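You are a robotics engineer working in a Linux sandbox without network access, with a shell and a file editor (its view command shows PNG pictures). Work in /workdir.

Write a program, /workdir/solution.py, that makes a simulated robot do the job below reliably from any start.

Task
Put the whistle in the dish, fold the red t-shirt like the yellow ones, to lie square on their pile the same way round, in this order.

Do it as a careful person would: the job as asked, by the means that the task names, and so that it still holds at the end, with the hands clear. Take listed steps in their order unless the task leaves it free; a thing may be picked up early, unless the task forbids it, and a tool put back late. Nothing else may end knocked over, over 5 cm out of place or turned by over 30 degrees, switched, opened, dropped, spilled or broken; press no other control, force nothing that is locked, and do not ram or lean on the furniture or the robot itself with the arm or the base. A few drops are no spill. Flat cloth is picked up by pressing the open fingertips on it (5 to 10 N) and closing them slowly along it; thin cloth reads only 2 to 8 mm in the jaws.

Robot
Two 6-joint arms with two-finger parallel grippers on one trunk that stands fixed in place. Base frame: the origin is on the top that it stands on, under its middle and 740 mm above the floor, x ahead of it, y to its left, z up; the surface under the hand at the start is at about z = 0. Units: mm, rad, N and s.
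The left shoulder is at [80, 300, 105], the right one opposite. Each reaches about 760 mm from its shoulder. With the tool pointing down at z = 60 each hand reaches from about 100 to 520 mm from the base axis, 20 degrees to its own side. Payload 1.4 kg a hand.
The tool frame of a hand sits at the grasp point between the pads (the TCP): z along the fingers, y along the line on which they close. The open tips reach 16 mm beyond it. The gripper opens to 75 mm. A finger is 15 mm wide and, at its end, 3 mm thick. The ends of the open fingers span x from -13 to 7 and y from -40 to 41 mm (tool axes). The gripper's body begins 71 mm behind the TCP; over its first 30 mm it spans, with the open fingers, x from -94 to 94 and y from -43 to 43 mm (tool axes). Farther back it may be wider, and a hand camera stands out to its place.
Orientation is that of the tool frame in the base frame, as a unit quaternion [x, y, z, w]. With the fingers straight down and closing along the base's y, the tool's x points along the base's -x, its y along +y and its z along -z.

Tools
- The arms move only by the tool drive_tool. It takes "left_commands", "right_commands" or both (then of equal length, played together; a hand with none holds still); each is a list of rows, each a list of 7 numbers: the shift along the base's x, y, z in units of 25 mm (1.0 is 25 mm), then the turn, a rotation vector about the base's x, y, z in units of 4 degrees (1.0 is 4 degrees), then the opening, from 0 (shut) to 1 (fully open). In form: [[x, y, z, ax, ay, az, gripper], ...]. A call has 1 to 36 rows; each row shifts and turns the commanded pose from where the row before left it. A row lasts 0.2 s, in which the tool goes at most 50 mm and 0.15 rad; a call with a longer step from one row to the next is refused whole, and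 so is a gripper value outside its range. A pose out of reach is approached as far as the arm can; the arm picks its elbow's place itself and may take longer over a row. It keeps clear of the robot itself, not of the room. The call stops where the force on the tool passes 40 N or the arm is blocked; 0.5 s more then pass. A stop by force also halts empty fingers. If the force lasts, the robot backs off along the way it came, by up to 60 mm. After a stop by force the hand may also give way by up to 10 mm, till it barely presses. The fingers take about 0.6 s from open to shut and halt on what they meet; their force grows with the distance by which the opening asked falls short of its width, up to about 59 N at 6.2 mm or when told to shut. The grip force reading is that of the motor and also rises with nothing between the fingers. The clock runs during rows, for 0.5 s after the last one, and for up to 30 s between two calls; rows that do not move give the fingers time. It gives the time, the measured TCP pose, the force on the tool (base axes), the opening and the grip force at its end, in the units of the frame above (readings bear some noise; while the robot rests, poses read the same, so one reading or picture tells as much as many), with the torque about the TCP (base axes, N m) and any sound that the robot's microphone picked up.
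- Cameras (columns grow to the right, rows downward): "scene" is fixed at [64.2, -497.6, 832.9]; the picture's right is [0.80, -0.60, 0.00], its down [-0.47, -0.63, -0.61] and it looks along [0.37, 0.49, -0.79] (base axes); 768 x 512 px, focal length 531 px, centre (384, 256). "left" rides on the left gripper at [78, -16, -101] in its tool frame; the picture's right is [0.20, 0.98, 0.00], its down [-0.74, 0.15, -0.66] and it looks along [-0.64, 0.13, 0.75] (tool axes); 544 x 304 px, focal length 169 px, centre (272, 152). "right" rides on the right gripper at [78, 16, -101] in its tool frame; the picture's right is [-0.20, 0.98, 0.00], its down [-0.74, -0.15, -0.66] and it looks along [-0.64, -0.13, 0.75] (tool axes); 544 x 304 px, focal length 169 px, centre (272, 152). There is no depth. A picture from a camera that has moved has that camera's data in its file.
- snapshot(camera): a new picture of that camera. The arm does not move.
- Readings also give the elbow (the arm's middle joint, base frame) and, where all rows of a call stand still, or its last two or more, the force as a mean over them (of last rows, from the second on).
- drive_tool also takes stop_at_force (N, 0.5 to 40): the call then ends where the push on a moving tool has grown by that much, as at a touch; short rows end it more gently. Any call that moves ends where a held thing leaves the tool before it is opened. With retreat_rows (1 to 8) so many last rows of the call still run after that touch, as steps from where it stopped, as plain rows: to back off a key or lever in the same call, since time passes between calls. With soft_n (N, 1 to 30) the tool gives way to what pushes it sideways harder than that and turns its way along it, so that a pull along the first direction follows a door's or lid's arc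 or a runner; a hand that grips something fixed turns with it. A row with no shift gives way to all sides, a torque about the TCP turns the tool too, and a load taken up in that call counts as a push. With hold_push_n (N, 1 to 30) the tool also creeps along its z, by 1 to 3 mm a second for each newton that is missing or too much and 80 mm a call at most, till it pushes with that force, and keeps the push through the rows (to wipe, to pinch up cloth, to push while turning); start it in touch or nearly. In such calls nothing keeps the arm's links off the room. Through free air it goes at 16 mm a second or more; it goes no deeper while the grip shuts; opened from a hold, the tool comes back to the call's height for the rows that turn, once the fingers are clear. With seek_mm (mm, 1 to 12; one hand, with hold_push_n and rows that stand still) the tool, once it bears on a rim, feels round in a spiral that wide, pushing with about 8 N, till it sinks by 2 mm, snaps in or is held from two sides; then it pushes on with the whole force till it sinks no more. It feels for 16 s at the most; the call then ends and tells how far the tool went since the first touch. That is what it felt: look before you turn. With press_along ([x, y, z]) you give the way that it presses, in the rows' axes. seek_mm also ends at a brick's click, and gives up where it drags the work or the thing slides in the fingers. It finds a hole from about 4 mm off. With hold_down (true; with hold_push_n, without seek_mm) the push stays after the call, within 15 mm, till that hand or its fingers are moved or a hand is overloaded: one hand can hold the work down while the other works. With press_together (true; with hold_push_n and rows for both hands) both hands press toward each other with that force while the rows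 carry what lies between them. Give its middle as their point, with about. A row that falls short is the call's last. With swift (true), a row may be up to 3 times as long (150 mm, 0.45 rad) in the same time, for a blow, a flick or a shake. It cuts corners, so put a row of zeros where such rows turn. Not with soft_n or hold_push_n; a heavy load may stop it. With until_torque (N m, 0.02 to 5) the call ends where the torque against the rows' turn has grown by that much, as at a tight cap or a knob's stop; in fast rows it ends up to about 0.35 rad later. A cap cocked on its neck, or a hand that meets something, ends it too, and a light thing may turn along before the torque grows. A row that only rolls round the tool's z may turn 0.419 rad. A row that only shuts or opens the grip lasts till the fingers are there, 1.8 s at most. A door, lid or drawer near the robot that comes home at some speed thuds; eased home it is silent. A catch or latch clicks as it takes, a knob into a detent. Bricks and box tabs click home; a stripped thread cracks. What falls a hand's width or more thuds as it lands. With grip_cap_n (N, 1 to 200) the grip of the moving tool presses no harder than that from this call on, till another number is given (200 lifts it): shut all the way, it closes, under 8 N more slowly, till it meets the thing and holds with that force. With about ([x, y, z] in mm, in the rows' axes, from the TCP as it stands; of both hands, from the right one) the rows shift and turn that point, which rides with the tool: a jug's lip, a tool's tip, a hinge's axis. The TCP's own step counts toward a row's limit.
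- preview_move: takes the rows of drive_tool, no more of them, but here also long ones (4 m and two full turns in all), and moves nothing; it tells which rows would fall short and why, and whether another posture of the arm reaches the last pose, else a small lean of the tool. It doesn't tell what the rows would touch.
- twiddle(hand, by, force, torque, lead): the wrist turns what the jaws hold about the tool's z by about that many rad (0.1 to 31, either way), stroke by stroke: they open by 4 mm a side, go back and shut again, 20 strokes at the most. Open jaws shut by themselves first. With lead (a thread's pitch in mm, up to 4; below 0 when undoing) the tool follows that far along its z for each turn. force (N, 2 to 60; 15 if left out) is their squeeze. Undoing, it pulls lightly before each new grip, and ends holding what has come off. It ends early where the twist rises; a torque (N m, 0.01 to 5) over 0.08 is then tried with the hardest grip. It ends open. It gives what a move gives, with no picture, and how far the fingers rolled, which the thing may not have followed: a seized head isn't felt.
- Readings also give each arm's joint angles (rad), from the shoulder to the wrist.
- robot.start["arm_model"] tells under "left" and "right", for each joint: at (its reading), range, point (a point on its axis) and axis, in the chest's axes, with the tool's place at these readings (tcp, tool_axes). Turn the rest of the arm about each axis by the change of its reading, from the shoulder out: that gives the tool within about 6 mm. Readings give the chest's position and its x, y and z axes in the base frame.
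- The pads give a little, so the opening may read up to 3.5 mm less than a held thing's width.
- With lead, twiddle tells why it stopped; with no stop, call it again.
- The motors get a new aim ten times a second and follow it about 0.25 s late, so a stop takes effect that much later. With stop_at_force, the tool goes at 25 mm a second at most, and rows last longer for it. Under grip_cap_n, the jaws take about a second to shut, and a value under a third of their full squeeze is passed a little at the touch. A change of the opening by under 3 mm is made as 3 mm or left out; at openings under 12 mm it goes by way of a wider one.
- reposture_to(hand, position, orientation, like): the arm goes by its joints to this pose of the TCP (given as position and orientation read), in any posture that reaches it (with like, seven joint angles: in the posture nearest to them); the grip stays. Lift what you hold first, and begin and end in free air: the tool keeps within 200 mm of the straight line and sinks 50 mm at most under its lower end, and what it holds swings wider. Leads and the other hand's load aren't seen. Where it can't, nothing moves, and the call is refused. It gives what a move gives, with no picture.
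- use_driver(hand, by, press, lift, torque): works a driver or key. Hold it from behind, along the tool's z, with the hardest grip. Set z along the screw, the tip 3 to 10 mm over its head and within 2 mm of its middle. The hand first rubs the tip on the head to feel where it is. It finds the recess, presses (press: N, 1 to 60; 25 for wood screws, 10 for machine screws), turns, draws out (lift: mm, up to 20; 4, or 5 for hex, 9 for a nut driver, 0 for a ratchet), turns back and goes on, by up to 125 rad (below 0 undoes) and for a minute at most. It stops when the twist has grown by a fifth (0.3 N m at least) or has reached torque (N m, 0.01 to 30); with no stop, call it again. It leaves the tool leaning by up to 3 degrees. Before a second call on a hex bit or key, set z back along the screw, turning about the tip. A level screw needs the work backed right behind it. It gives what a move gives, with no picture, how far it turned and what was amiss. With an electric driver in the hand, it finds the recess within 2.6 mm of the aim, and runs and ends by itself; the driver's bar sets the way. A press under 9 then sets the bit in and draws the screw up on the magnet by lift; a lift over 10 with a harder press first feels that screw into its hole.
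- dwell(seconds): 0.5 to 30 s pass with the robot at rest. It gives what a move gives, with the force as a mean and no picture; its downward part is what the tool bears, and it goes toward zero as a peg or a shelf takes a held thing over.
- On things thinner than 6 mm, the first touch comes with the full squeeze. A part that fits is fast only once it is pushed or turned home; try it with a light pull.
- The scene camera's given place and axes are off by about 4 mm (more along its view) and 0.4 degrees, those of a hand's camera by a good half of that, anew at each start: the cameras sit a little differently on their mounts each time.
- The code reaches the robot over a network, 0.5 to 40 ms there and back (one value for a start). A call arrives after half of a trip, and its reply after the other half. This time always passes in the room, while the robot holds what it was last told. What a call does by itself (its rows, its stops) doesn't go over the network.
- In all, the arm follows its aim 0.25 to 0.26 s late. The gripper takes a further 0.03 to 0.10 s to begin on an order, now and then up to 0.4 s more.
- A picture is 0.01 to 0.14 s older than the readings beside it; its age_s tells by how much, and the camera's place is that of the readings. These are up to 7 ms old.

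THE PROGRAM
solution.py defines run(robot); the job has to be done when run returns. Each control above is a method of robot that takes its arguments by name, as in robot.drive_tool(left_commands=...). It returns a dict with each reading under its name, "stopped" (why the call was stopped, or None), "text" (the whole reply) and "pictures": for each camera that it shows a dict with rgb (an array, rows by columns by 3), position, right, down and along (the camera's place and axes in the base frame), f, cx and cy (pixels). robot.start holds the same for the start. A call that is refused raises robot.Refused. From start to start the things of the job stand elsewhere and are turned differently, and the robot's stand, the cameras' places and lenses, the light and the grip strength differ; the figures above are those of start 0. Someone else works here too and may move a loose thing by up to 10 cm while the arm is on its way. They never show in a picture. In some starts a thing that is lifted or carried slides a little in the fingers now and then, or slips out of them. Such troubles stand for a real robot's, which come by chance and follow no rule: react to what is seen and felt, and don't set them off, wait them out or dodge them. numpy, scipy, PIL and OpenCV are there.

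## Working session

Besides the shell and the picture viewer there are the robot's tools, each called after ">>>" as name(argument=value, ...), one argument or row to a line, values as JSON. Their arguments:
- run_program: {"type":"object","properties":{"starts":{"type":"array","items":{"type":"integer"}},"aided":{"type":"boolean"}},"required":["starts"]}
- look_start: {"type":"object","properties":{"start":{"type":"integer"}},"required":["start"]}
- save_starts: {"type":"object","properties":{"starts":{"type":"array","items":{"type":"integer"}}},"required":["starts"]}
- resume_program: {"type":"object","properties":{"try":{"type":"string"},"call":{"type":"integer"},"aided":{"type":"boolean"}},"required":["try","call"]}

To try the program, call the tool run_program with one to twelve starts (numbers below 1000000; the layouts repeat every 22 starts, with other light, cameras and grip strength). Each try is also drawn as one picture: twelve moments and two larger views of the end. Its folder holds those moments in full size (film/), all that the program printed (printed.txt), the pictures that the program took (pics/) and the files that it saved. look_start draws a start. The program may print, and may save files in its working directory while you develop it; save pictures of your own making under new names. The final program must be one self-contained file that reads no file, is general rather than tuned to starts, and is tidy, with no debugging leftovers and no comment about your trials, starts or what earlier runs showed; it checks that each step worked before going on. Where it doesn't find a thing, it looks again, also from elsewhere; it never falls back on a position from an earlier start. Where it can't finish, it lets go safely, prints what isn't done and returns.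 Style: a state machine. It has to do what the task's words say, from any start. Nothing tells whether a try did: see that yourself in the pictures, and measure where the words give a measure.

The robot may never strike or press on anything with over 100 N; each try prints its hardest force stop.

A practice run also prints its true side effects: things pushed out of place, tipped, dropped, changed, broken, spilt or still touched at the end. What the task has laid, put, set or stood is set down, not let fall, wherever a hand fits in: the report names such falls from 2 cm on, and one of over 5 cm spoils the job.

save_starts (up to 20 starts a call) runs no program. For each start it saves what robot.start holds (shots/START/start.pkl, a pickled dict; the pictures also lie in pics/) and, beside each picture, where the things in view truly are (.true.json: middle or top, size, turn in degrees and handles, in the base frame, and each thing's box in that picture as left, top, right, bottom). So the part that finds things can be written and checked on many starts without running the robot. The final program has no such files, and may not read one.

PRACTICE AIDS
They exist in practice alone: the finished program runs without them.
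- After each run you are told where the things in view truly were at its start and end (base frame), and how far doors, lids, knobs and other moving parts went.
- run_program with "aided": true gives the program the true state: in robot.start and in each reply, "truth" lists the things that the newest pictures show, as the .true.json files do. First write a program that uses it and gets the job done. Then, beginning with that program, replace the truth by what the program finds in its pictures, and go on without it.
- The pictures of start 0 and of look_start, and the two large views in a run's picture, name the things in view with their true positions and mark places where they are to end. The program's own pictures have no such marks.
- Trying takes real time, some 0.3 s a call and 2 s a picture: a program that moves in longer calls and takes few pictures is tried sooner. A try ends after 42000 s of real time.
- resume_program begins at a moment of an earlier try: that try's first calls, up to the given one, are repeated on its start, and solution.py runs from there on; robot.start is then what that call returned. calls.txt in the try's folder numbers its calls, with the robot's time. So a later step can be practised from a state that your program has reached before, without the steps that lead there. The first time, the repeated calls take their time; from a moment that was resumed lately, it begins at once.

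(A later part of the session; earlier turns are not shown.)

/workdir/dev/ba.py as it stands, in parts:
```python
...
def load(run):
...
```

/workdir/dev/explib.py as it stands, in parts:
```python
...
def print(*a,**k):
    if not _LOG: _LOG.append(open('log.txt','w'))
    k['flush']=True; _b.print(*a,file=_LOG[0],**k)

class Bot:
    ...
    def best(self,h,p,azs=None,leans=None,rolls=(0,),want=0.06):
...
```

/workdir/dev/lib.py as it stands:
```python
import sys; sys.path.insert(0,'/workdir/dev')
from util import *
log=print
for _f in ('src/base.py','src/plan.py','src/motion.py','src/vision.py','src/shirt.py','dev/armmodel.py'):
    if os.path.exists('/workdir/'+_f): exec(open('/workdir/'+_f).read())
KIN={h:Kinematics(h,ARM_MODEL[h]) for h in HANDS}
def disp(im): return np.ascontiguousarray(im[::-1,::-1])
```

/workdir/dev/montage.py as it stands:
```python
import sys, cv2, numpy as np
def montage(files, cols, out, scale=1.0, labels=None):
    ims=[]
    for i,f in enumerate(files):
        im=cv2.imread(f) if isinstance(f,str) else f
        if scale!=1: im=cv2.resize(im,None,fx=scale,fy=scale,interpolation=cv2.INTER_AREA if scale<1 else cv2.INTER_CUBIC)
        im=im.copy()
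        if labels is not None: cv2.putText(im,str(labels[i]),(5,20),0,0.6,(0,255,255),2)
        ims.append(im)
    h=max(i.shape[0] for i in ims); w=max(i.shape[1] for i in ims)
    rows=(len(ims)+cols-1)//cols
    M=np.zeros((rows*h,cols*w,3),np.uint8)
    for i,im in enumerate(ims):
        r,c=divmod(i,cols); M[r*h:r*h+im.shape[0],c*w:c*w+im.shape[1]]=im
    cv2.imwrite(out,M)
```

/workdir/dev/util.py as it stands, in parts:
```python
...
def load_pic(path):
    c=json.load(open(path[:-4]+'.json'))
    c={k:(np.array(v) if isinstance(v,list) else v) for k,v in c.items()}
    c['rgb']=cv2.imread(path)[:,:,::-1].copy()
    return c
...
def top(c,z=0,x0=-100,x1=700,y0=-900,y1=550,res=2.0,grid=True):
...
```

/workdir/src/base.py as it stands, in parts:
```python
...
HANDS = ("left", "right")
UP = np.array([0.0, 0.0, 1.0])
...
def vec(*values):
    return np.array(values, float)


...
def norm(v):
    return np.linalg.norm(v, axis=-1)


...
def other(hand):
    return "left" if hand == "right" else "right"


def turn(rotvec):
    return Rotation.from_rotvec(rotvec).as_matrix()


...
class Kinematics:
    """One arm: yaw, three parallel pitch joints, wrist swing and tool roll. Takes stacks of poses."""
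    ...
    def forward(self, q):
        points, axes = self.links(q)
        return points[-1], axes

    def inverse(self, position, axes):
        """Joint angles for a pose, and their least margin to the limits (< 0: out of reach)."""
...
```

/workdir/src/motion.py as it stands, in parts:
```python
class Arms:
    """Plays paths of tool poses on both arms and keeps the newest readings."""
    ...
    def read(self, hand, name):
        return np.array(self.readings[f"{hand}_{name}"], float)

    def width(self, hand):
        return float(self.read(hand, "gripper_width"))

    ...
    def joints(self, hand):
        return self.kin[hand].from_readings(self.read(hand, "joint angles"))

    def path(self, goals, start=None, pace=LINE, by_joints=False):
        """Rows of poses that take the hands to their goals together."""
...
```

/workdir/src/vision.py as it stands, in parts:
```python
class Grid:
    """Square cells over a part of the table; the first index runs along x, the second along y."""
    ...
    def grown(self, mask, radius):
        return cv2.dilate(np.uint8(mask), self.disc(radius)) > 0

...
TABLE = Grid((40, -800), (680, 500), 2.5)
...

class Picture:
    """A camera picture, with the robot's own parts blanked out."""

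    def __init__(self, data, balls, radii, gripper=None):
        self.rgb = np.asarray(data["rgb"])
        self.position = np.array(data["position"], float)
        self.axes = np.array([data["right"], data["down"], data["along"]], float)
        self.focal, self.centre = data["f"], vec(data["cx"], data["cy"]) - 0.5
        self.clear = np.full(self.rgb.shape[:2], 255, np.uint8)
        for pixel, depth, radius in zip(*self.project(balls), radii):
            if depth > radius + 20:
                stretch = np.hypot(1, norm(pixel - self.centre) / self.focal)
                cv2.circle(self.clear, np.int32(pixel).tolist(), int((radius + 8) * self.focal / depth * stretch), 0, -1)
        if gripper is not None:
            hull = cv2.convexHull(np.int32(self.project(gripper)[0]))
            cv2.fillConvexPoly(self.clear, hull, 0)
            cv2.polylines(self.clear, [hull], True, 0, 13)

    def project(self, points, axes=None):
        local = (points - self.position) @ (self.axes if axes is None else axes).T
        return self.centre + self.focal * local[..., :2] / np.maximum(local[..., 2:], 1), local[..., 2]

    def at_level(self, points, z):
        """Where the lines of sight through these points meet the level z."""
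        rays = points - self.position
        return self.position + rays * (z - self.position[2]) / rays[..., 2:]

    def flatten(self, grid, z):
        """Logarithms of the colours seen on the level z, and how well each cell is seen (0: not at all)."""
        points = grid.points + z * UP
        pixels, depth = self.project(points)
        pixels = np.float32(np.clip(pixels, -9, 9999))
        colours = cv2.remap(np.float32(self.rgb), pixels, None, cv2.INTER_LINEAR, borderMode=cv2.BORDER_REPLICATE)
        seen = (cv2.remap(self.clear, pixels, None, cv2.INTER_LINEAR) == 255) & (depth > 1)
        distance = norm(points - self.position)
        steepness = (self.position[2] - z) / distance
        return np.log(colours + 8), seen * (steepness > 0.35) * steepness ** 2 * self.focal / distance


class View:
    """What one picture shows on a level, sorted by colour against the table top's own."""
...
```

View /workdir/dev/m1.png

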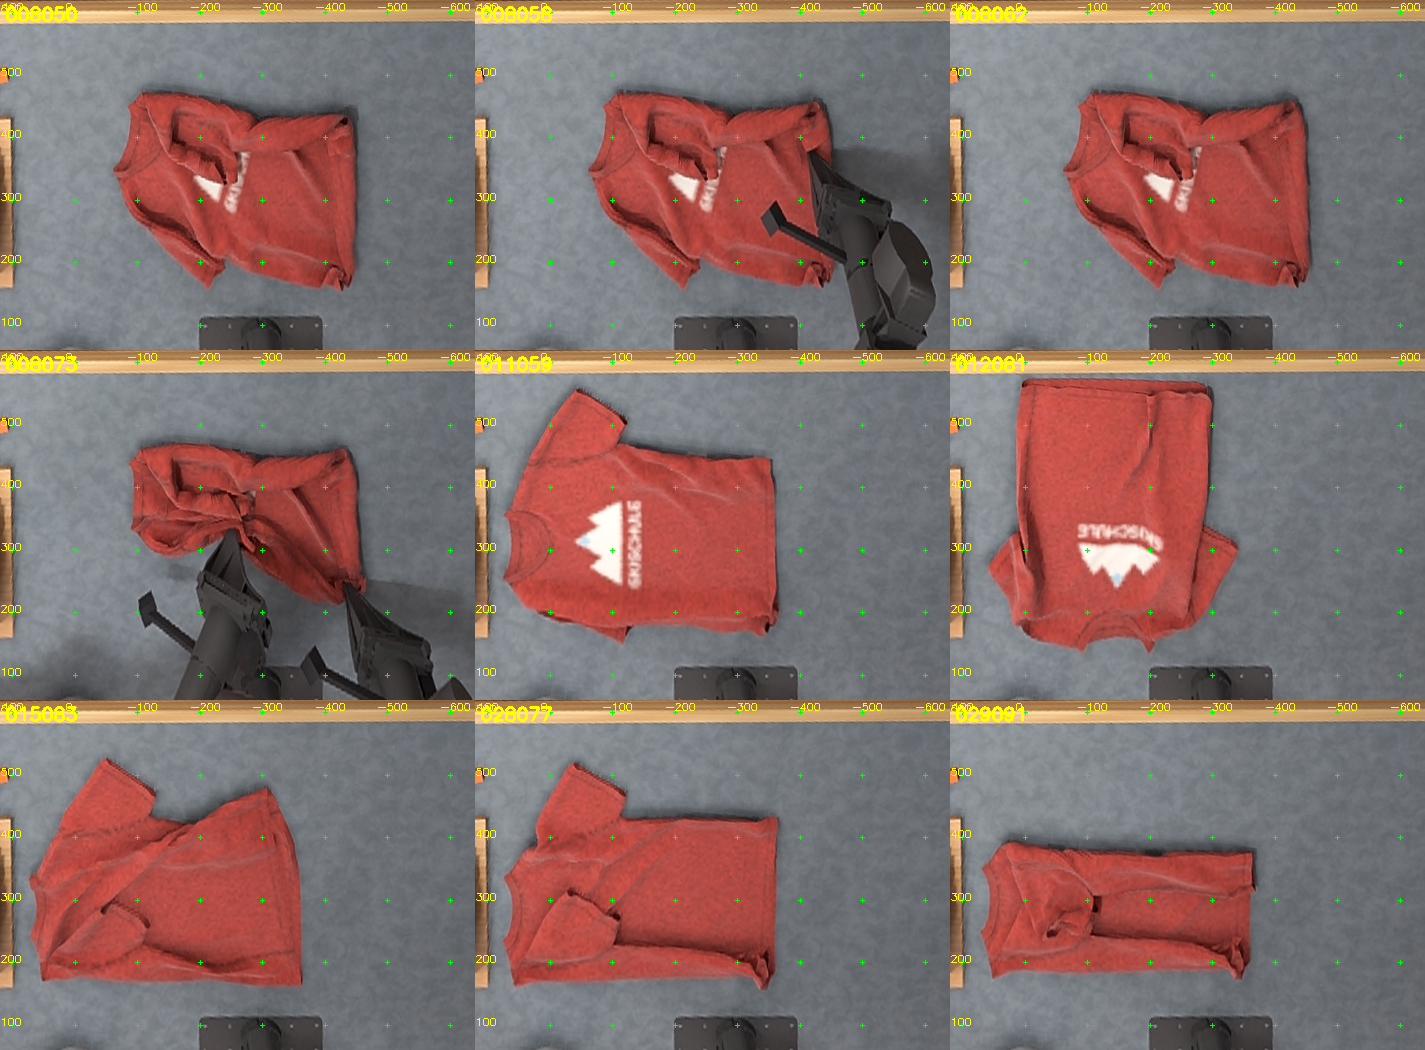

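```bash
cd /workdir; cat dev/exp5.py; cat > /tmp/lay.py <<'E'
exec(open('/workdir/dev/lib.py').read())
for i in range(22):
    T=json.load(open(f'/workdir/shots/{i}/pics/000_scene.true.json'))['things']
    s=pickle.load(open(f'/workdir/shots/{i}/start.pkl','rb')); c=s['pictures']['scene']
    d={t['name']:t for t in T if 'centre' in t}
    b=d.get('laundry board'); a=np.radians(b['yaw']); e=b['centre'][1]-abs(np.sin(a))*110-abs(np.cos(a))*135
    print(i,'board',b['centre'][:2],b['yaw'],'edge',round(e),'wh',d.get('whistle',{}).get('centre'),d.get('whistle',{}).get('yaw'),'dish',d.get('dish',{}).get('centre'),d.get('dish',{}).get('yaw'),'cam',np.round(c['position']),round(c['f']),round(s['pictures']['left']['f']),round(s['pictures']['right']['f']))
E
python3 /tmp/lay.py | sed 's/\.0//g'; ls runs/011_start4 runs/007_start3 | head -60 | tr '\n' ' '; cat runs/011_start4/pics/039_left.json
```

```text
def run(robot):
    robot,A=setup(robot)
    hang_lay(A,(390,-48),(388,-243),(289,207))
    robot.dwell(seconds=.5)
0 board [281, 244] 86 edge 125 wh [472, 152, 11] 66 dish [505, 248, 9] -170 cam [  64. -498.  833.] 531 169 169
1 board [279, 224] 84 edge 100 wh [507, 156, 11] 118 dish [514, 308, 9] 95 cam [ 151. -497.  899.] 508 169 169
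2 board [291, 263] 82 edge 135 wh [513, 158, 11] 81 dish [521, 288, 9] 81 cam [-345. -732.  825.] 703 169 169
3 board [261, 123] 92 edge 8 wh [435, 11, 11] 66 dish [466, 142, 9] 92 cam [-270. -307.  822.] 669 169 169
4 board [288, 208] 91 edge 96 wh [488, 130, 11] 105 dish [506, 265, 9] -18 cam [1330. -184.  887.] 703 169 169
5 board [290, 262] 90 edge 152 wh [491, 132, 11] 98 dish [517, 302, 9] 66 cam [ 240. -474.  888.] 524 169 169
6 board [286, 256] 92 edge 141 wh [499, 132, 11] 83 dish [516, 255, 9] 113 cam [ 251. -474.  880.] 554 169 169
7 board [292, 227] 88 edge 112 wh [497, 100, 11] 84 dish [506, 302, 9] 89 cam [  16. -533.  784.] 574 169 169
8 board [281, 196] 79 edge 62 wh [510, 130, 11] 76 dish [491, 267, 9] -97 cam [ 735. -667. 1130.] 703 169 169
9 board [254, 111] 83 edge -15 wh [445, 59, 11] 94 dish [462, 223, 9] 87 cam [ 948. -704.  953.] 703 169 169
10 board [279, 126] 99 edge -4 wh [526, 52, 11] 97 dish [504, 218, 9] -99 cam [ 129. -684.  976.] 474 169 169
11 board [303, 218] 100 edge 86 wh [512, 131, 11] 83 dish [513, 259, 9] 98 cam [ 718. -652.  639.] 661 169 169
12 board [287, 212] 96 edge 88 wh [523, 129, 11] 111 dish [512, 253, 9] -5 cam [  41. -500.  786.] 578 169 169
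13 board [308, 187] 95 edge 66 wh [522, 154, 11] 64 dish [533, 294, 9] 86 cam [-204. -492.  627.] 703 169 169
14 board [291, 210] 86 edge 91 wh [481, 145, 11] 117 dish [509, 265, 9] 18 cam [ 208. -605.  782.] 550 169 169
15 board [284, 183] 82 edge 55 wh [513, 160, 11] 110 dish [523, 291, 9] 91 cam [-356. -728.  853.] 703 169 169
16 board [295, 244] 88 edge 129 wh [514, 116, 11] 83 dish [521, 293, 9] 102 cam [ -62. -661.  958.] 462 169 169
17 board [298, 211] 82 edge 83 wh [532, 151, 11] 69 dish [520, 258, 9] 89 cam [ 123. -477.  878.] 512 169 169
18 board [301, 259] 90 edge 149 wh [518, 153, 11] 118 dish [495, 270, 9] -95 cam [ 316. -550.  833.] 546 169 169
19 board [300, 233] 87 edge 116 wh [505, 189, 11] 104 dish [514, 327, 9] 88 cam [ 350. -539.  889.] 494 169 169
20 board [308, 269] 88 edge 154 wh [525, 163, 11] 112 dish [531, 320, 9] 90 cam [1016.  133.  713.] 634 169 169
21 board [291, 284] 92 edge 169 wh [483, 165, 11] 97 dish [510, 302, 9] 168 cam [670. 682. 609.] 520 169 169
runs/007_start3: calls.txt film film.png log.txt pics printed.txt solution.py state_003.json state_004.json state_005.json state_007.json state_009.json state_010.json state_012.json state_013.json state_015.json state_016.json state_018.json state_019.json state_021.json state_022.json state_025.json state_026.json state_028.json state_029.json state_031.json state_032.json state_034.json state_035.json state_037.json state_038.json state_040.json state_041.json state_045.json state_048.json state_049.json state_054.json state_057.json state_058.json state_063.json state_066.json state_067.json state_072.json state_075.json state_076.json state_082.json state_085.json state_086.json state_091.json state_094.json state_095.json state_100.json state_103.json state_104.json  runs/011_start4: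 calls.txt film film.png {"position": [276.5, -35.1, 164.9], "right": [0.9953, -0.0966, 0.0107], "down": [-0.0656, -0.5865, 0.8073], "along": [-0.0717, -0.8041, -0.59], "f": 169.1, "cx": 272.0, "cy": 152.0, "age_s": 0.05}
```

```bash
cd /workdir; python3 - <<'E'
import sys; sys.path.insert(0,'dev')
from util import *
montage(['runs/011_start4/pics/039_left.png','runs/011_start4/pics/045_left.png','runs/011_start4/pics/040_right.png','runs/011_start4/pics/046_right.png'],2,'dev/m1.png',1.3)
E
```

```text
(no output)
```

View /workdir/dev/m1.png

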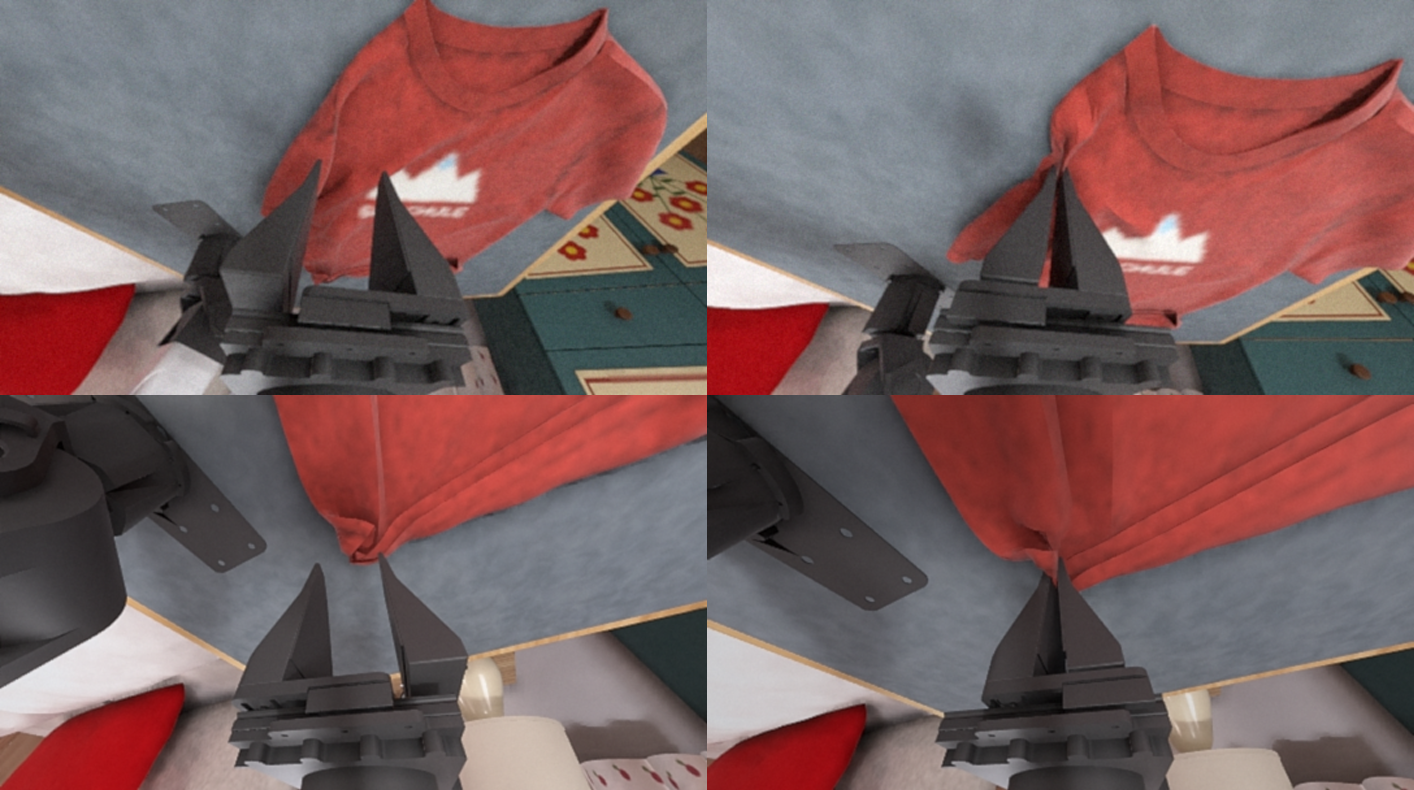

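```bash
cd /workdir; python3 - <<'E'
s=open('src/vision.py').read()
head=s[:s.index('class Picture:')]
s=head+'''class Picture:
    """A camera picture, with the robot's own parts blanked out."""

    def __init__(self, data, balls, radii, gripper=None):
        self.rgb = np.float32(data["rgb"])
        self.position = np.array(data["position"], float)
        self.axes = np.array([data["right"], data["down"], data["along"]], float)
        self.focal, self.centre = data["f"], vec(data["cx"], data["cy"]) - 0.5
        self.neutral = np.zeros(3)
        self.clear = np.full(self.rgb.shape[:2], 255, np.uint8)
        for pixel, depth, radius in zip(*self.project(balls), radii):
            if depth > radius + 20:
                stretch = np.hypot(1, norm(pixel - self.centre) / self.focal)
                cv2.circle(self.clear, np.int32(pixel).tolist(), int((radius + 8) * self.focal / depth * stretch), 0, -1)
        if gripper is not None:
            hull = cv2.convexHull(np.int32(self.project(gripper)[0]))
            cv2.fillConvexPoly(self.clear, hull, 0)
            cv2.polylines(self.clear, [hull], True, 0, 9)

    def project(self, points):
        local = (points - self.position) @ self.axes.T
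        return self.centre + self.focal * local[..., :2] / np.maximum(local[..., 2:], 1), local[..., 2]

    def flatten(self, grid, z):
        """Logarithms of the colours seen on the level z, against the table top's own, and how well
        each cell is seen (0: not at all)."""
        points = grid.points + z * UP
        pixels, depth = self.project(points)
        pixels = np.float32(np.clip(pixels, -9, 9999))
        colours = cv2.remap(self.rgb, pixels, None, cv2.INTER_LINEAR, borderMode=cv2.BORDER_REPLICATE)
        seen = (cv2.remap(self.clear, pixels, None, cv2.INTER_LINEAR) == 255) & (depth > 1)
        distance = norm(points - self.position)
        steepness = (self.position[2] - z) / distance
        return np.log(colours + 8) - self.neutral, seen * (steepness > 0.35) * steepness ** 2 * self.focal / distance

    def table_colour(self):
        """The commonest grey on the table, or None where too little of it shows."""
        colours, quality = self.flatten(TABLE, 0)
        colours = colours[(quality > 0) & (np.abs(TABLE.points[..., 0] - 305) < 195)]
        colours = colours[np.abs(np.diff(colours)).max(axis=1) < 0.25]
        return np.median(colours, axis=0) if len(colours) > 500 else None


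class View:
    """What pictures show on one level, sorted by colour; each cell comes from those that see it best."""

    def __init__(self, pictures, z, grid=TABLE):
        self.grid = grid
        colours, quality = (np.array(a) for a in zip(*(picture.flatten(grid, z) for picture in pictures)))
        weights = quality[..., None] ** 3
        colours = (colours * weights).sum(axis=0) / (weights.sum(axis=0) + 1e-12)
        self.quality = quality.max(axis=0)
        self.seen = self.quality > 0
        self.light = colours.mean(axis=-1)
        red_green, green_blue = colours[..., 0] - colours[..., 1], colours[..., 1] - colours[..., 2]
        grey = (np.abs(red_green) < 0.22) & (np.abs(green_blue) < 0.22)
        self.red = self.seen & (red_green - green_blue > 0.35) & (red_green > 0.45)
        self.yellow = self.seen & (green_blue - red_green > 0.25) & (green_blue > 0.45)
        self.orange = self.seen & (red_green > 0.5) & (green_blue > 0.42) & (self.light > -0.3)
        self.white = self.seen & (np.abs(red_green) < 0.4) & (np.abs(green_blue) < 0.25) & (self.light > 0.33)
        self.bare = self.seen & grey & (np.abs(self.light) < 0.4)

    def grain(self):
        """The fine pattern of the bare table top, and where that shows."""
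        bare = np.float32(~self.grid.grown(~self.bare, 8))
        fine, coarse = (cv2.GaussianBlur(np.float32(self.light) * bare, (0, 0), s)
                        / (cv2.GaussianBlur(bare, (0, 0), s) + 1e-6) for s in (1.2, 7))
        return np.clip(fine - coarse, -0.05, 0.05) * bare, bare


class Eyes:
    """Takes pictures, and finds where a hand camera truly is from the pattern of the table top."""

    POLE = np.outer(np.arange(30, 900, 25), UP)
    POLE_RADII = np.where(POLE[:, 2] < 130, 45, 18)

    def __init__(self, arms):
        self.arms = arms
        self.neutral = {}
        self.grain, self.weight = np.zeros((2,) + TABLE.points.shape[:2], np.float32)
        self.error = dict.fromkeys(HANDS)

    def picture(self, camera):
        """A new picture. For a hand's camera, error then tells how far the hand is from its reading, or is None."""
        data = self.arms.robot.snapshot(camera=camera)["pictures"][camera]
        balls = [self.arms.kin[h].balls(self.arms.joints(h))[:12 if h == camera else None] for h in HANDS]
        radii = [Kinematics.RADII[:len(b)] for b in balls]
        picture = Picture(data, np.vstack(balls + [self.POLE]), np.concatenate(radii + [self.POLE_RADII]),
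                          self.gripper_hull(camera) if camera in HANDS else None)
        if self.neutral.get(camera) is None:
            self.neutral[camera] = picture.table_colour()
        if self.neutral[camera] is not None:
            picture.neutral = self.neutral[camera]
        if camera in HANDS:
            tcp = self.arms.pose(camera).position
            local = picture.axes @ (tcp - picture.position)
            self.error[camera] = picture.position + local @ picture.axes - tcp if self.register(picture) else None
            if self.error[camera] is not None:
                self.error[camera] = picture.position + local @ picture.axes - tcp
        return picture

    def gripper_hull(self, hand):
        pose, half = self.arms.pose(hand), self.arms.width(hand) / 2
        outline = ((5, half + 3, 12), (-14, half + 3, 16), (-2, half + 22, -62), (-80, half + 30, -55),
                   (-10, 62, -75), (-10, 55, -105), (-80, 55, -130))
        return pose.position + np.array([(x, side * y, z) for side in (-1, 1) for x, y, z in outline]) @ pose.axes.T

    def learn(self, picture):
        """Add the table's pattern from a picture of known pose, where none is known yet."""
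        pattern, bare = View([picture], 0).grain()
        new = (bare > 0) & (self.weight == 0)
        self.grain[new], self.weight[new] = pattern[new], 1

    def matches(self, picture, reach):
        """Points of the table as the picture places them, and where their pattern truly lies."""
        pattern, bare = View([picture], 0).grain()
        padded, side, pairs = np.pad(self.grain, reach), 14, []
        for i in range(side, len(bare) - side, 10):
            for j in range(side, len(bare[0]) - side, 10):
                patch = np.s_[i - side:i + side, j - side:j + side]
                if bare[patch].mean() > 0.7 and self.weight[patch].mean() > 0.6:
                    window = padded[i - side:i + side + 2 * reach, j - side:j + side + 2 * reach]
                    _, score, _, at = cv2.minMaxLoc(cv2.matchTemplate(window, pattern[patch], cv2.TM_CCOEFF_NORMED))
                    if score > 0.45:
                        pairs.append(TABLE.points[i, j] + np.outer((0, TABLE.cell), vec(at[1] - reach, at[0] - reach, 0)))
        return np.swapaxes(np.reshape(pairs, (-1, 2, 3)), 0, 1)

    def register(self, picture):
        """Correct the picture's pose; tells whether that worked."""
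        position, axes, change = picture.position, picture.axes, np.zeros(6)

        def pose(change):
            return position + 9 * change[:3], axes @ turn(0.06 * change[3:]).T

        def misses(change):
            place, turned = pose(change)
            world = rays @ turned
            return (place - world * place[2] / world[:, 2:] - true)[:, :2]

        def residuals(change, spread):
            miss = misses(change)
            return np.append(miss / np.hypot(spread, norm(miss))[:, None], change / 2)

        for reach, spreads in ((24, (25, 10, 5)), (8, (5, 3)), (4, (3,))):
            seen, true = self.matches(picture, reach)
            if len(seen) < 12:
                break
            rays = (seen - picture.position) @ picture.axes.T
            for spread in spreads:
                change = optimize.least_squares(residuals, change, args=(spread,), max_nfev=30).x
            picture.position, picture.axes = pose(change)
        else:
            log("    reg", len(seen), (norm(misses(change)) < 3).sum(), (9 * change[:3]).round(), np.degrees(.06 * change[3:]).round(1))
            if (norm(misses(change)) < 3).sum() > max(10, 0.6 * len(seen)) and np.abs(change).max() < 4:
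                return True
        picture.position, picture.axes = position, axes
        return False
'''
s=s.replace('''            self.error[camera] = picture.position + local @ picture.axes - tcp if self.register(picture) else None
            if self.error[camera] is not None:
                self.error[camera] = picture.position + local @ picture.axes - tcp
''','''            known = self.register(picture)
            self.error[camera] = picture.position + local @ picture.axes - tcp if known else None
''')
open('src/vision.py','w').write(s)
E
cat > dev/replay.py <<'E'
exec(open('/workdir/dev/lib.py').read())
import time
class Fake:
    def __init__(s): s.start=dict(pickle.load(open('/workdir/shots/4/start.pkl','rb')))
    def snapshot(s,camera): return {'pictures':{camera:s.pic}}
def eyes():
    r=Fake(); return Eyes(Arms(r))
def feed(E,f,s):
    E.arms.robot.pic=load_pic(f); E.arms.readings=s; return E.picture(f[:-4].split('_')[-1])
def shots(run):
    fs=[f for f in sorted(glob.glob(f'/workdir/runs/{run}/pics/*.png')) if '000_' not in f]
    st=[json.load(open(f)) for f in sorted(glob.glob(f'/workdir/runs/{run}/state_*.json'))]
    return list(zip(fs[-len(st):],st))
E
cat > dev/t_reg.py <<'E'
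exec(open('/workdir/dev/replay.py').read())
E=eyes()
for run in ('011_start4','012_start4','015_start4'):
    for f,s in shots(run):
        if 'scene' in f and s['left_gripper_width']>30: E.learn(feed(E,f,s))
for run in ('011_start4','012_start4','013_start4','015_start4'):
    for f,s in shots(run):
        h=s['camera']
        if h=='scene': continue
        t=time.time(); p=feed(E,f,s); e=E.error[h]
        print(f[-26:],np.round(s[h+'_position']),None if e is None else e.round(1),round(time.time()-t,2))
E
python3 dev/t_reg.py
```

```text
1_start4/pics/039_left.png [ 267. -135.   85.] None 0.05
    reg 47 47 [ 9.  6. -5.] [-1.9  1.2  1. ]
_start4/pics/040_right.png [ 180. -410.   81.] [ 8.5  2.4 -1.7] 0.16
1_start4/pics/045_left.png [ 258. -133.   25.] None 0.08
    reg 27 27 [ 8.  7. -5.] [-2.   0.8  1.2]
_start4/pics/046_right.png [ 186. -424.   24.] [ 8.1  2.5 -2. ] 0.13
    reg 17 17 [13.  7.  2.] [ 3.1  0.4 -2.6]
2_start4/pics/065_left.png [412.  29.  95.] [ 9.7  8.1 -1.7] 0.13
_start4/pics/066_right.png [209.  17.  89.] None 0.04
2_start4/pics/070_left.png [435.  20.  20.] None 0.04
_start4/pics/071_right.png [220.   6.  22.] None 0.04
3_start4/pics/087_left.png [528.  14.  84.] None 0.04
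_start4/pics/088_right.png [ 551. -275.   86.] None 0.04
3_start4/pics/092_left.png [562. -13.  26.] None 0.04
_start4/pics/093_right.png [ 549. -274.   14.] None 0.04
    reg 18 17 [17.  2.  2.] [ 2.9  0.3 -2.7]
5_start4/pics/065_left.png [398.  29.  95.] [12.   6.4 -2.2] 0.13
    reg 64 63 [ 7. 10. -4.] [-3.6 -1.   1.2]
_start4/pics/066_right.png [ 403. -336.   89.] [10.6  3.4  0.8] 0.15
5_start4/pics/071_left.png [409.  19.  19.] None 0.04
    reg 26 26 [ 7.  9. -0.] [-2.6 -1.   1.2]
_start4/pics/072_right.png [ 409. -336.   21.] [10.6  4.1  3. ] 0.13
```

```bash
cd /workdir; sed -i 's/np.pad(self.grain, reach), 14, \[\]/np.pad(self.grain, reach), 12, []/; s/side, 10):/side, 7):/' src/vision.py; sed -i 's/^            log("    reg"/            0 and log("    reg"/' src/vision.py; python3 dev/t_reg.py; cat > /tmp/t2.py <<'E'
exec(open('/workdir/dev/replay.py').read())
for run in ('007_start3','007_start8','007_start9','007_start26'):
    E=eyes(); fs=[f for f in sorted(glob.glob(f'runs/{run}/pics/*.png')) if '000_' not in f]
    st=[json.load(open(f)) for f in sorted(glob.glob(f'runs/{run}/state_*.json'))]
    S=list(zip(fs,st)); out=[]
    for f,s in S[:24]:
        if 'scene' in f: E.learn(feed(E,f,s))
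    for f,s in S[:36]:
        h=f[:-4].split('_')[-1]
        if h=='scene': continue
        p=feed(E,f,s); e=E.error[h]
        out.append(f"{h[0]}{np.round(s[h+'_position']).astype(int).tolist()}{'-' if e is None else e.round().astype(int).tolist()}")
    print(run,*out)
E
python3 /tmp/t2.py
```

```text
1_start4/pics/039_left.png [ 267. -135.   85.] None 0.11
_start4/pics/040_right.png [ 180. -410.   81.] [ 8.9  2.4 -1.7] 0.19
1_start4/pics/045_left.png [ 258. -133.   25.] [20.  12.1 -8.1] 0.14
_start4/pics/046_right.png [ 186. -424.   24.] [ 7.8  2.8 -1.3] 0.15
2_start4/pics/065_left.png [412.  29.  95.] [10.5  8.  -0.6] 0.15
_start4/pics/066_right.png [209.  17.  89.] None 0.1
2_start4/pics/070_left.png [435.  20.  20.] [11.7  8.8 -0.2] 0.15
_start4/pics/071_right.png [220.   6.  22.] None 0.04
3_start4/pics/087_left.png [528.  14.  84.] None 0.04
_start4/pics/088_right.png [ 551. -275.   86.] None 0.04
3_start4/pics/092_left.png [562. -13.  26.] None 0.04
_start4/pics/093_right.png [ 549. -274.   14.] None 0.04
5_start4/pics/065_left.png [398.  29.  95.] [13.   6.4 -2.7] 0.16
_start4/pics/066_right.png [ 403. -336.   89.] [10.6  3.2  1.1] 0.19
5_start4/pics/071_left.png [409.  19.  19.] [16.1  7.  -3.3] 0.14
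_start4/pics/072_right.png [ 409. -336.   21.] [10.9  3.6  2.3] 0.16
007_start3 l[396, 299, 294]- r[394, -302, 295]- l[395, 307, 295]- r[396, -306, 301]- l[203, 112, 573][-22, 8, 8] r[240, -205, 440][-19, 4, 13] l[249, 65, 420]- r[380, -446, 421][-9, -7, 0] l[334, -7, 421][-26, 5, 8] r[251, -355, 403][-20, -2, 7] l[281, 107, 432][-17, 7, 9] r[312, -212, 454][-12, -3, 4] l[400, 51, 158][-19, -2, 3] r[446, -396, 155][-7, 4, -2] l[402, 51, 146][-23, -3, 7] r[450, -400, 147][-8, -3, -7] l[400, 51, 148][-14, -1, 7] r[451, -401, 146][-15, 3, 2] l[476, -55, 130]- r[224, -456, 131][-13, -4, 4] l[200, -49, 126][-24, -6, 1] r[223, -452, 130][-17, -5, 2] l[200, -49, 126][-26, -7, 3] r[220, -450, 131][-17, -7, 2] r[450, -152, 71][-18, 10, -2] r[454, -151, 23][-17, 11, -3] r[172, -454, 59]- r[170, -452, 19]- r[195, -101, 69][-19, 13, -3] r[198, -98, 18][-20, 13, -2] r[452, -63, 68][-18, 11, 5]
007_start8 l[391, 301, 293][-5, -4, 4] r[395, -299, 293][-2, -1, 1] l[392, 296, 294][-6, -5, 4] r[400, -300, 294]- l[202, 109, 576][-16, -5, -1] r[239, -203, 442][-14, -3, -1] l[252, 66, 421][-21, -6, 0] r[382, -443, 428][-10, -4, -7] l[330, -6, 424][-12, -6, 2] r[251, -354, 403][-18, -2, 1] l[279, 108, 427][-13, -5, 3] r[312, -207, 452][-13, 3, 3] l[404, 47, 151][-13, -8, 0] r[446, -398, 152][-10, 1, -1] l[401, 49, 147][-14, -3, 0] r[450, -399, 146][-10, 0, -2] l[400, 49, 146][-9, -6, 2] r[449, -400, 146][-10, 2, 1] l[478, -57, 130][-14, -5, 1] r[222, -452, 129][-10, 0, -1] l[205, -50, 127][-13, -8, -4] r[223, -451, 130][-9, 1, 1] l[202, -50, 128][-13, -4, -3] r[220, -451, 129][-13, -3, -2] r[447, -150, 76][-7, 3, 0] r[448, -150, 21][-7, 3, 0] r[169, -452, 64][-9, -1, -3] r[168, -452, 18][-9, 0, -2] r[199, -97, 74][-5, 3, -1] r[200, -95, 17][-4, 3, -1] r[448, -64, 70][-9, 1, 0]
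007_start9 l[396, 300, 296]- r[391, -296, 297]- l[392, 302, 298]- r[397, -299, 297]- l[202, 109, 576][-21, 8, 22] r[240, -206, 441][-6, 2, -13] l[246, 65, 425]- r[380, -443, 425][3, 1, -7] l[333, -6, 422][-25, -4, 22] r[249, -356, 402][-9, 6, -15] l[279, 104, 430][-22, 1, 21] r[306, -213, 449][-1, 1, -14] l[399, 48, 152][-17, -5, 9] r[452, -401, 150][-8, 7, -5] l[401, 49, 145][-13, -3, 14] r[450, -400, 146][-5, 6, -6] l[400, 47, 148][-14, -8, 13] r[450, -401, 145][-9, 3, -7] l[480, -55, 130][-12, -7, 8] r[221, -453, 130][-2, 12, -3] l[206, -48, 122][-22, -12, 5] r[223, -452, 130][-8, 11, -6] l[201, -50, 126][-20, -12, 10] r[222, -454, 132][-2, 13, -4] r[454, -146, 71][-11, -2, -3] r[454, -143, 20][-7, -4, -2] r[172, -455, 59][-1, 15, -2] r[171, -454, 17][0, 15, -7] r[200, -96, 69][-4, -13, -3] r[202, -93, 17][-4, -14, -2] r[453, -61, 60][-8, -7, -10]
007_start26 l[393, 298, 292][3, 2, -9] r[394, -298, 293]- l[393, 302, 296][4, 0, -8] r[392, -300, 300]- l[201, 110, 573][3, -9, -13] r[238, -206, 443][-5, 0, -1] l[248, 67, 422][8, -1, -10] r[381, -446, 424][-2, -3, -5] l[332, -6, 422][12, -1, -17] r[250, -354, 403][-11, -5, 3] l[281, 106, 430][8, 1, -15] r[313, -210, 454][-4, -1, 7] l[400, 49, 155][11, 6, -4] r[446, -398, 153][4, 2, -2] l[401, 50, 146][9, 2, -6] r[451, -399, 147][5, 1, -4] l[402, 50, 146][7, 7, -10] r[450, -400, 146][1, 1, 1] l[476, -56, 131][11, 7, -6] r[223, -454, 130][-2, 0, -2] l[202, -53, 125][17, 4, -7] r[224, -452, 131][-1, -1, -3] l[200, -50, 127][13, 3, -8] r[221, -452, 132][-2, -1, -6] r[451, -150, 73][4, 4, 1] r[453, -149, 21][4, 4, 2] r[168, -452, 62][-3, 2, -3] r[168, -453, 20][-2, 3, -3] r[201, -98, 66][7, 3, -1] r[201, -98, 18][6, 4, 2] r[448, -63, 60][1, 4, 2]
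```

```bash
cd /workdir; cat > dev/views2.py <<'E'
exec(open('/workdir/dev/replay.py').read())
sys.path.insert(0,'/workdir/dev')
CAM={'left':(vec(78,-16,-100.3),vec(.203,.979,0),vec(-.643,.133,.754)),'right':(vec(77.7,14.8,-100.5),vec(-.203,.979,0),vec(-.643,-.133,.754))}
G=Grid((110,-640),(570,380),30.); Y=G.points[...,1]
blank=np.zeros((304,544,3),np.float32)
OUT=np.array([(x,s*y,z) for s in (-1,1) for x,y,z in ((5,3,12),(-14,3,16),(-2,22,-62),(-80,30,-55),(-10,62,-75),(-10,55,-105),(-80,55,-130))])
def handpic(h,q,extra=None):
    p,R=KIN[h].forward(q); o,r,a=CAM[h]
    d=dict(rgb=blank,position=p+R@o,right=R@r,down=R@np.cross(a,r),along=R@a,f=169,cx=272,cy=152)
    B=KIN[h].balls(q)[:12]; Rr=Kinematics.RADII[:12]
    if extra is not None: B=np.vstack([B,extra]); Rr=np.concatenate([Rr,Kinematics.RADII])
    return Picture(d,B,Rr,p+OUT@R.T)
SC=[pickle.load(open(f'/workdir/shots/{i}/start.pkl','rb'))['pictures']['scene'] for i in range(22)]
def scene_q(i,qs):
    B=np.vstack([KIN[h].balls(q) for h,q in qs.items()]+[Eyes.POLE]); R=np.concatenate([Kinematics.RADII]*len(qs)+[Eyes.POLE_RADII])
    return Picture(SC[i],B,R).flatten(G,0)[1]
if __name__=='__main__':
    rng=np.random.default_rng(0)
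    for h in HANDS:
        k=KIN[h]; roi=(Y>-300) if h=='left' else (Y<-120)
        def score(q):
            p,R=k.forward(q)
            if p[2]<260 or k.inverse(p,R)[1]<.15 or p[1]*k.sign>-120: return -1
            Q=handpic(h,q).flatten(G,0)[1][roi]
            return np.mean(np.sqrt(np.minimum(Q,.3)/.3))
        res=[]
        for i in range(9000):
            q=rng.uniform(k.low+.16,k.high-.16); q[0]=rng.uniform(-1.5,1.5); q[1]=rng.uniform(-.9,.7); q[2]=rng.uniform(k.low[2]+.16,2)
            res.append((score(q),q))
        res.sort(key=lambda x:-x[0])
        for s,q in res[:10]:
            for it in range(250):
                q2=q+rng.normal(0,.08,6); s2=score(q2)
                if s2>s: s,q=s2,q2
            p,R=k.forward(q)
            occ=np.mean([(scene_q(i,{h:q})[Y<100]>0).mean() for i in range(22)])
            print(h,round(s,2),q.round(2).tolist(),p.round(),R[:,2].round(1),'scene',round(occ,2),flush=True)
E
time python3 dev/views2.py
```

```text
left 0.73 [-0.05, -0.1, 1.23, 1.16, 0.63, -1.73] [383. 151. 412.] [ 0.6 -0.6 -0.5] scene 0.78
left 0.74 [0.18, -0.04, 1.11, 1.34, 0.9, -1.54] [372. 197. 434.] [ 0.6 -0.7 -0.5] scene 0.78
left 0.67 [-0.09, -0.45, 1.64, 1.36, 1.1, -0.67] [196. 126. 368.] [ 0.2 -0.9 -0.4] scene 0.78
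left 0.74 [0.09, 0.15, 0.97, 1.38, 0.71, -1.69] [432. 191. 393.] [ 0.5 -0.6 -0.6] scene 0.78
left 0.73 [-0.12, -0.4, 1.32, 1.22, 0.63, -1.6] [272. 139. 447.] [ 0.6 -0.7 -0.4] scene 0.78
left 0.59 [-0.23, -0.16, 1.08, 1.36, 0.1, 1.68] [383. 252. 404.] [ 0.7 -0.3 -0.7] scene 0.78
left 0.67 [-0.02, -0.65, 1.56, 1.15, 0.82, -1.42] [206. 146. 435.] [ 0.6 -0.7 -0.3] scene 0.78
left 0.7 [0.1, -0.16, 1.36, 1.13, 0.95, -1.55] [355. 167. 418.] [ 0.5 -0.8 -0.4] scene 0.78
left 0.71 [0.4, -0.27, 1.2, 1.36, 0.8, -1.68] [335. 255. 452.] [ 0.8 -0.5 -0.5] scene 0.78
left 0.68 [0.02, 0.4, 0.98, 1.38, 1.04, -1.21] [447. 145. 332.] [ 0.2 -0.9 -0.5] scene 0.76
right 0.79 [-1.2, -0.35, 1.46, 1.37, -0.44, 1.85] [ 256. -502.  360.] [ 0.6 -0.4 -0.7] scene 0.6
right 0.76 [-0.06, -0.35, 1.18, 1.35, 0.01, 1.64] [ 331. -275.  427.] [ 0.8 -0.1 -0.6] scene 0.58
right 0.74 [-0.41, -0.36, 1.3, 1.37, -0.05, 1.81] [ 331. -362.  392.] [ 0.7 -0.2 -0.7] scene 0.53
right 0.73 [-0.99, 0.11, 1.02, 1.38, -0.56, 1.71] [ 362. -534.  376.] [ 0.7 -0.1 -0.7] scene 0.6
right 0.7 [-1.13, -0.24, 1.35, 1.38, -1.03, 0.99] [ 296. -420.  407.] [ 0.9  0.1 -0.4] scene 0.56
right 0.78 [-0.9, -0.59, 1.47, 1.38, -0.32, 1.91] [ 257. -400.  400.] [ 0.7 -0.4 -0.6] scene 0.58
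right 0.62 [-0.94, -0.7, 1.99, 0.93, -0.93, 1.04] [ 285. -343.  329.] [ 0.9  0.1 -0.4] scene 0.58
right 0.72 [0.17, -0.55, 1.41, 1.24, 0.27, 1.78] [ 303. -263.  420.] [ 0.9 -0.1 -0.5] scene 0.61
right 0.76 [-1.45, -0.79, 1.86, 1.38, -0.53, 1.86] [ 199. -438.  317.] [ 0.6 -0.5 -0.7] scene 0.61
right 0.77 [-0.77, -0.49, 1.35, 1.37, -0.19, 1.89] [ 277. -410.  413.] [ 0.7 -0.4 -0.6] scene 0.55
real	0m8.393s
user	0m8.168s
sys	0m0.199s
```

```bash
cd /workdir; cat > /tmp/v3.py <<'E'
exec(open('/workdir/dev/views2.py').read().split("if __name__")[0])
rng=np.random.default_rng(1)
roi=(Y<60)*1.0+(Y>=60)*.35
def cover(q):
    B={h:KIN[h].balls(q[h]) for h in HANDS}
    H=np.max([handpic(h,q[h],B[other(h)]).flatten(G,0)[1] for h in HANDS],axis=0)
    return H
def score(q):
    for h in HANDS:
        p,R=KIN[h].forward(q[h])
        if p[2]<300 or KIN[h].inverse(p,R)[1]<.15 or p[1]*KIN[h].sign>-120: return -1
    H=cover(q)
    s=lambda Q:(np.sqrt(np.minimum(Q,.3)/.3)*roi).sum()/roi.sum()-1.0*((Q==0)*roi).sum()/roi.sum()
    return .5*s(H)+.5*np.mean([s(np.maximum(H,scene_q(i,q))) for i in (0,2,3,4,8,13,18,21)])
for L,R in (([0.18,-0.04,1.11,1.34,0.9,-1.54],[-1.2,-0.35,1.46,1.37,-0.44,1.85]),([-0.12,-0.4,1.32,1.22,0.63,-1.6],[-0.06,-0.35,1.18,1.35,0.01,1.64]),([0.09,0.15,0.97,1.38,0.71,-1.69],[-0.9,-0.59,1.47,1.38,-0.32,1.91])):
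    q={'left':np.array(L),'right':np.array(R)}; s=score(q)
    for it in range(900):
        h=HANDS[it%2]; q2=dict(q); q2[h]=q[h]+rng.normal(0,.07,6); s2=score(q2)
        if s2>s: s,q=s2,q2
    print(round(s,3),{h:(q[h].round(2).tolist(),KIN[h].forward(q[h])[0].round()) for h in HANDS})
    for row in cover(q)[::-1,::-1][::2]: print(''.join(str(min(9,int(np.ceil(v*25)))) if v else '.' for v in row))
E
time python3 /tmp/v3.py
```

```text
0.841 {'left': ([0.19, 0.05, 0.91, 1.38, 0.93, -1.7], array([389., 202., 464.])), 'right': ([-1.25, -0.16, 1.25, 1.38, -0.39, 1.66], array([ 255., -552.,  369.]))}
........66655555444433333322226665
.......776666555544443336777777766
.....77777766655554446777888888777
....888877776665554447788889998888
...8888887776665554477888999999988
.888888877776665554477889999999998
7777877777766655554477888999999988
..7777777666655554444378888888888.
0.832 {'left': ([0.04, -0.37, 1.3, 1.23, 0.8, -1.58], array([284., 159., 457.])), 'right': ([-0.26, -0.23, 1.18, 1.31, 0.09, 1.72], array([ 373., -355.,  402.]))}
.......555554444443337777666655544
......6665555554444488888777665554
....666666666555544999988877766555
...7777777766665559999999887766655
.777888887777666555999999887766655
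7788888888877766655599998887766555
7888888888877766655548888777666554
....88888887776665554..77766655544
0.838 {'left': ([0.09, -0.13, 1.11, 1.35, 0.76, -1.65], array([350., 178., 443.])), 'right': ([-1.04, -0.43, 1.44, 1.16, -0.16, 1.85], array([ 263., -508.,  407.]))}
.......666655555444433333366666555
......7766666555544443377777776666
.....77777776665554444378888877766
...8888887777666555444888888888777
..88888888877766555444899999988877
.888888888877766655444899999988877
7788888888777666555448889999888877
..77888877776666555444.88888887776
real	0m19.247s
user	0m19.080s
sys	0m0.188s
```

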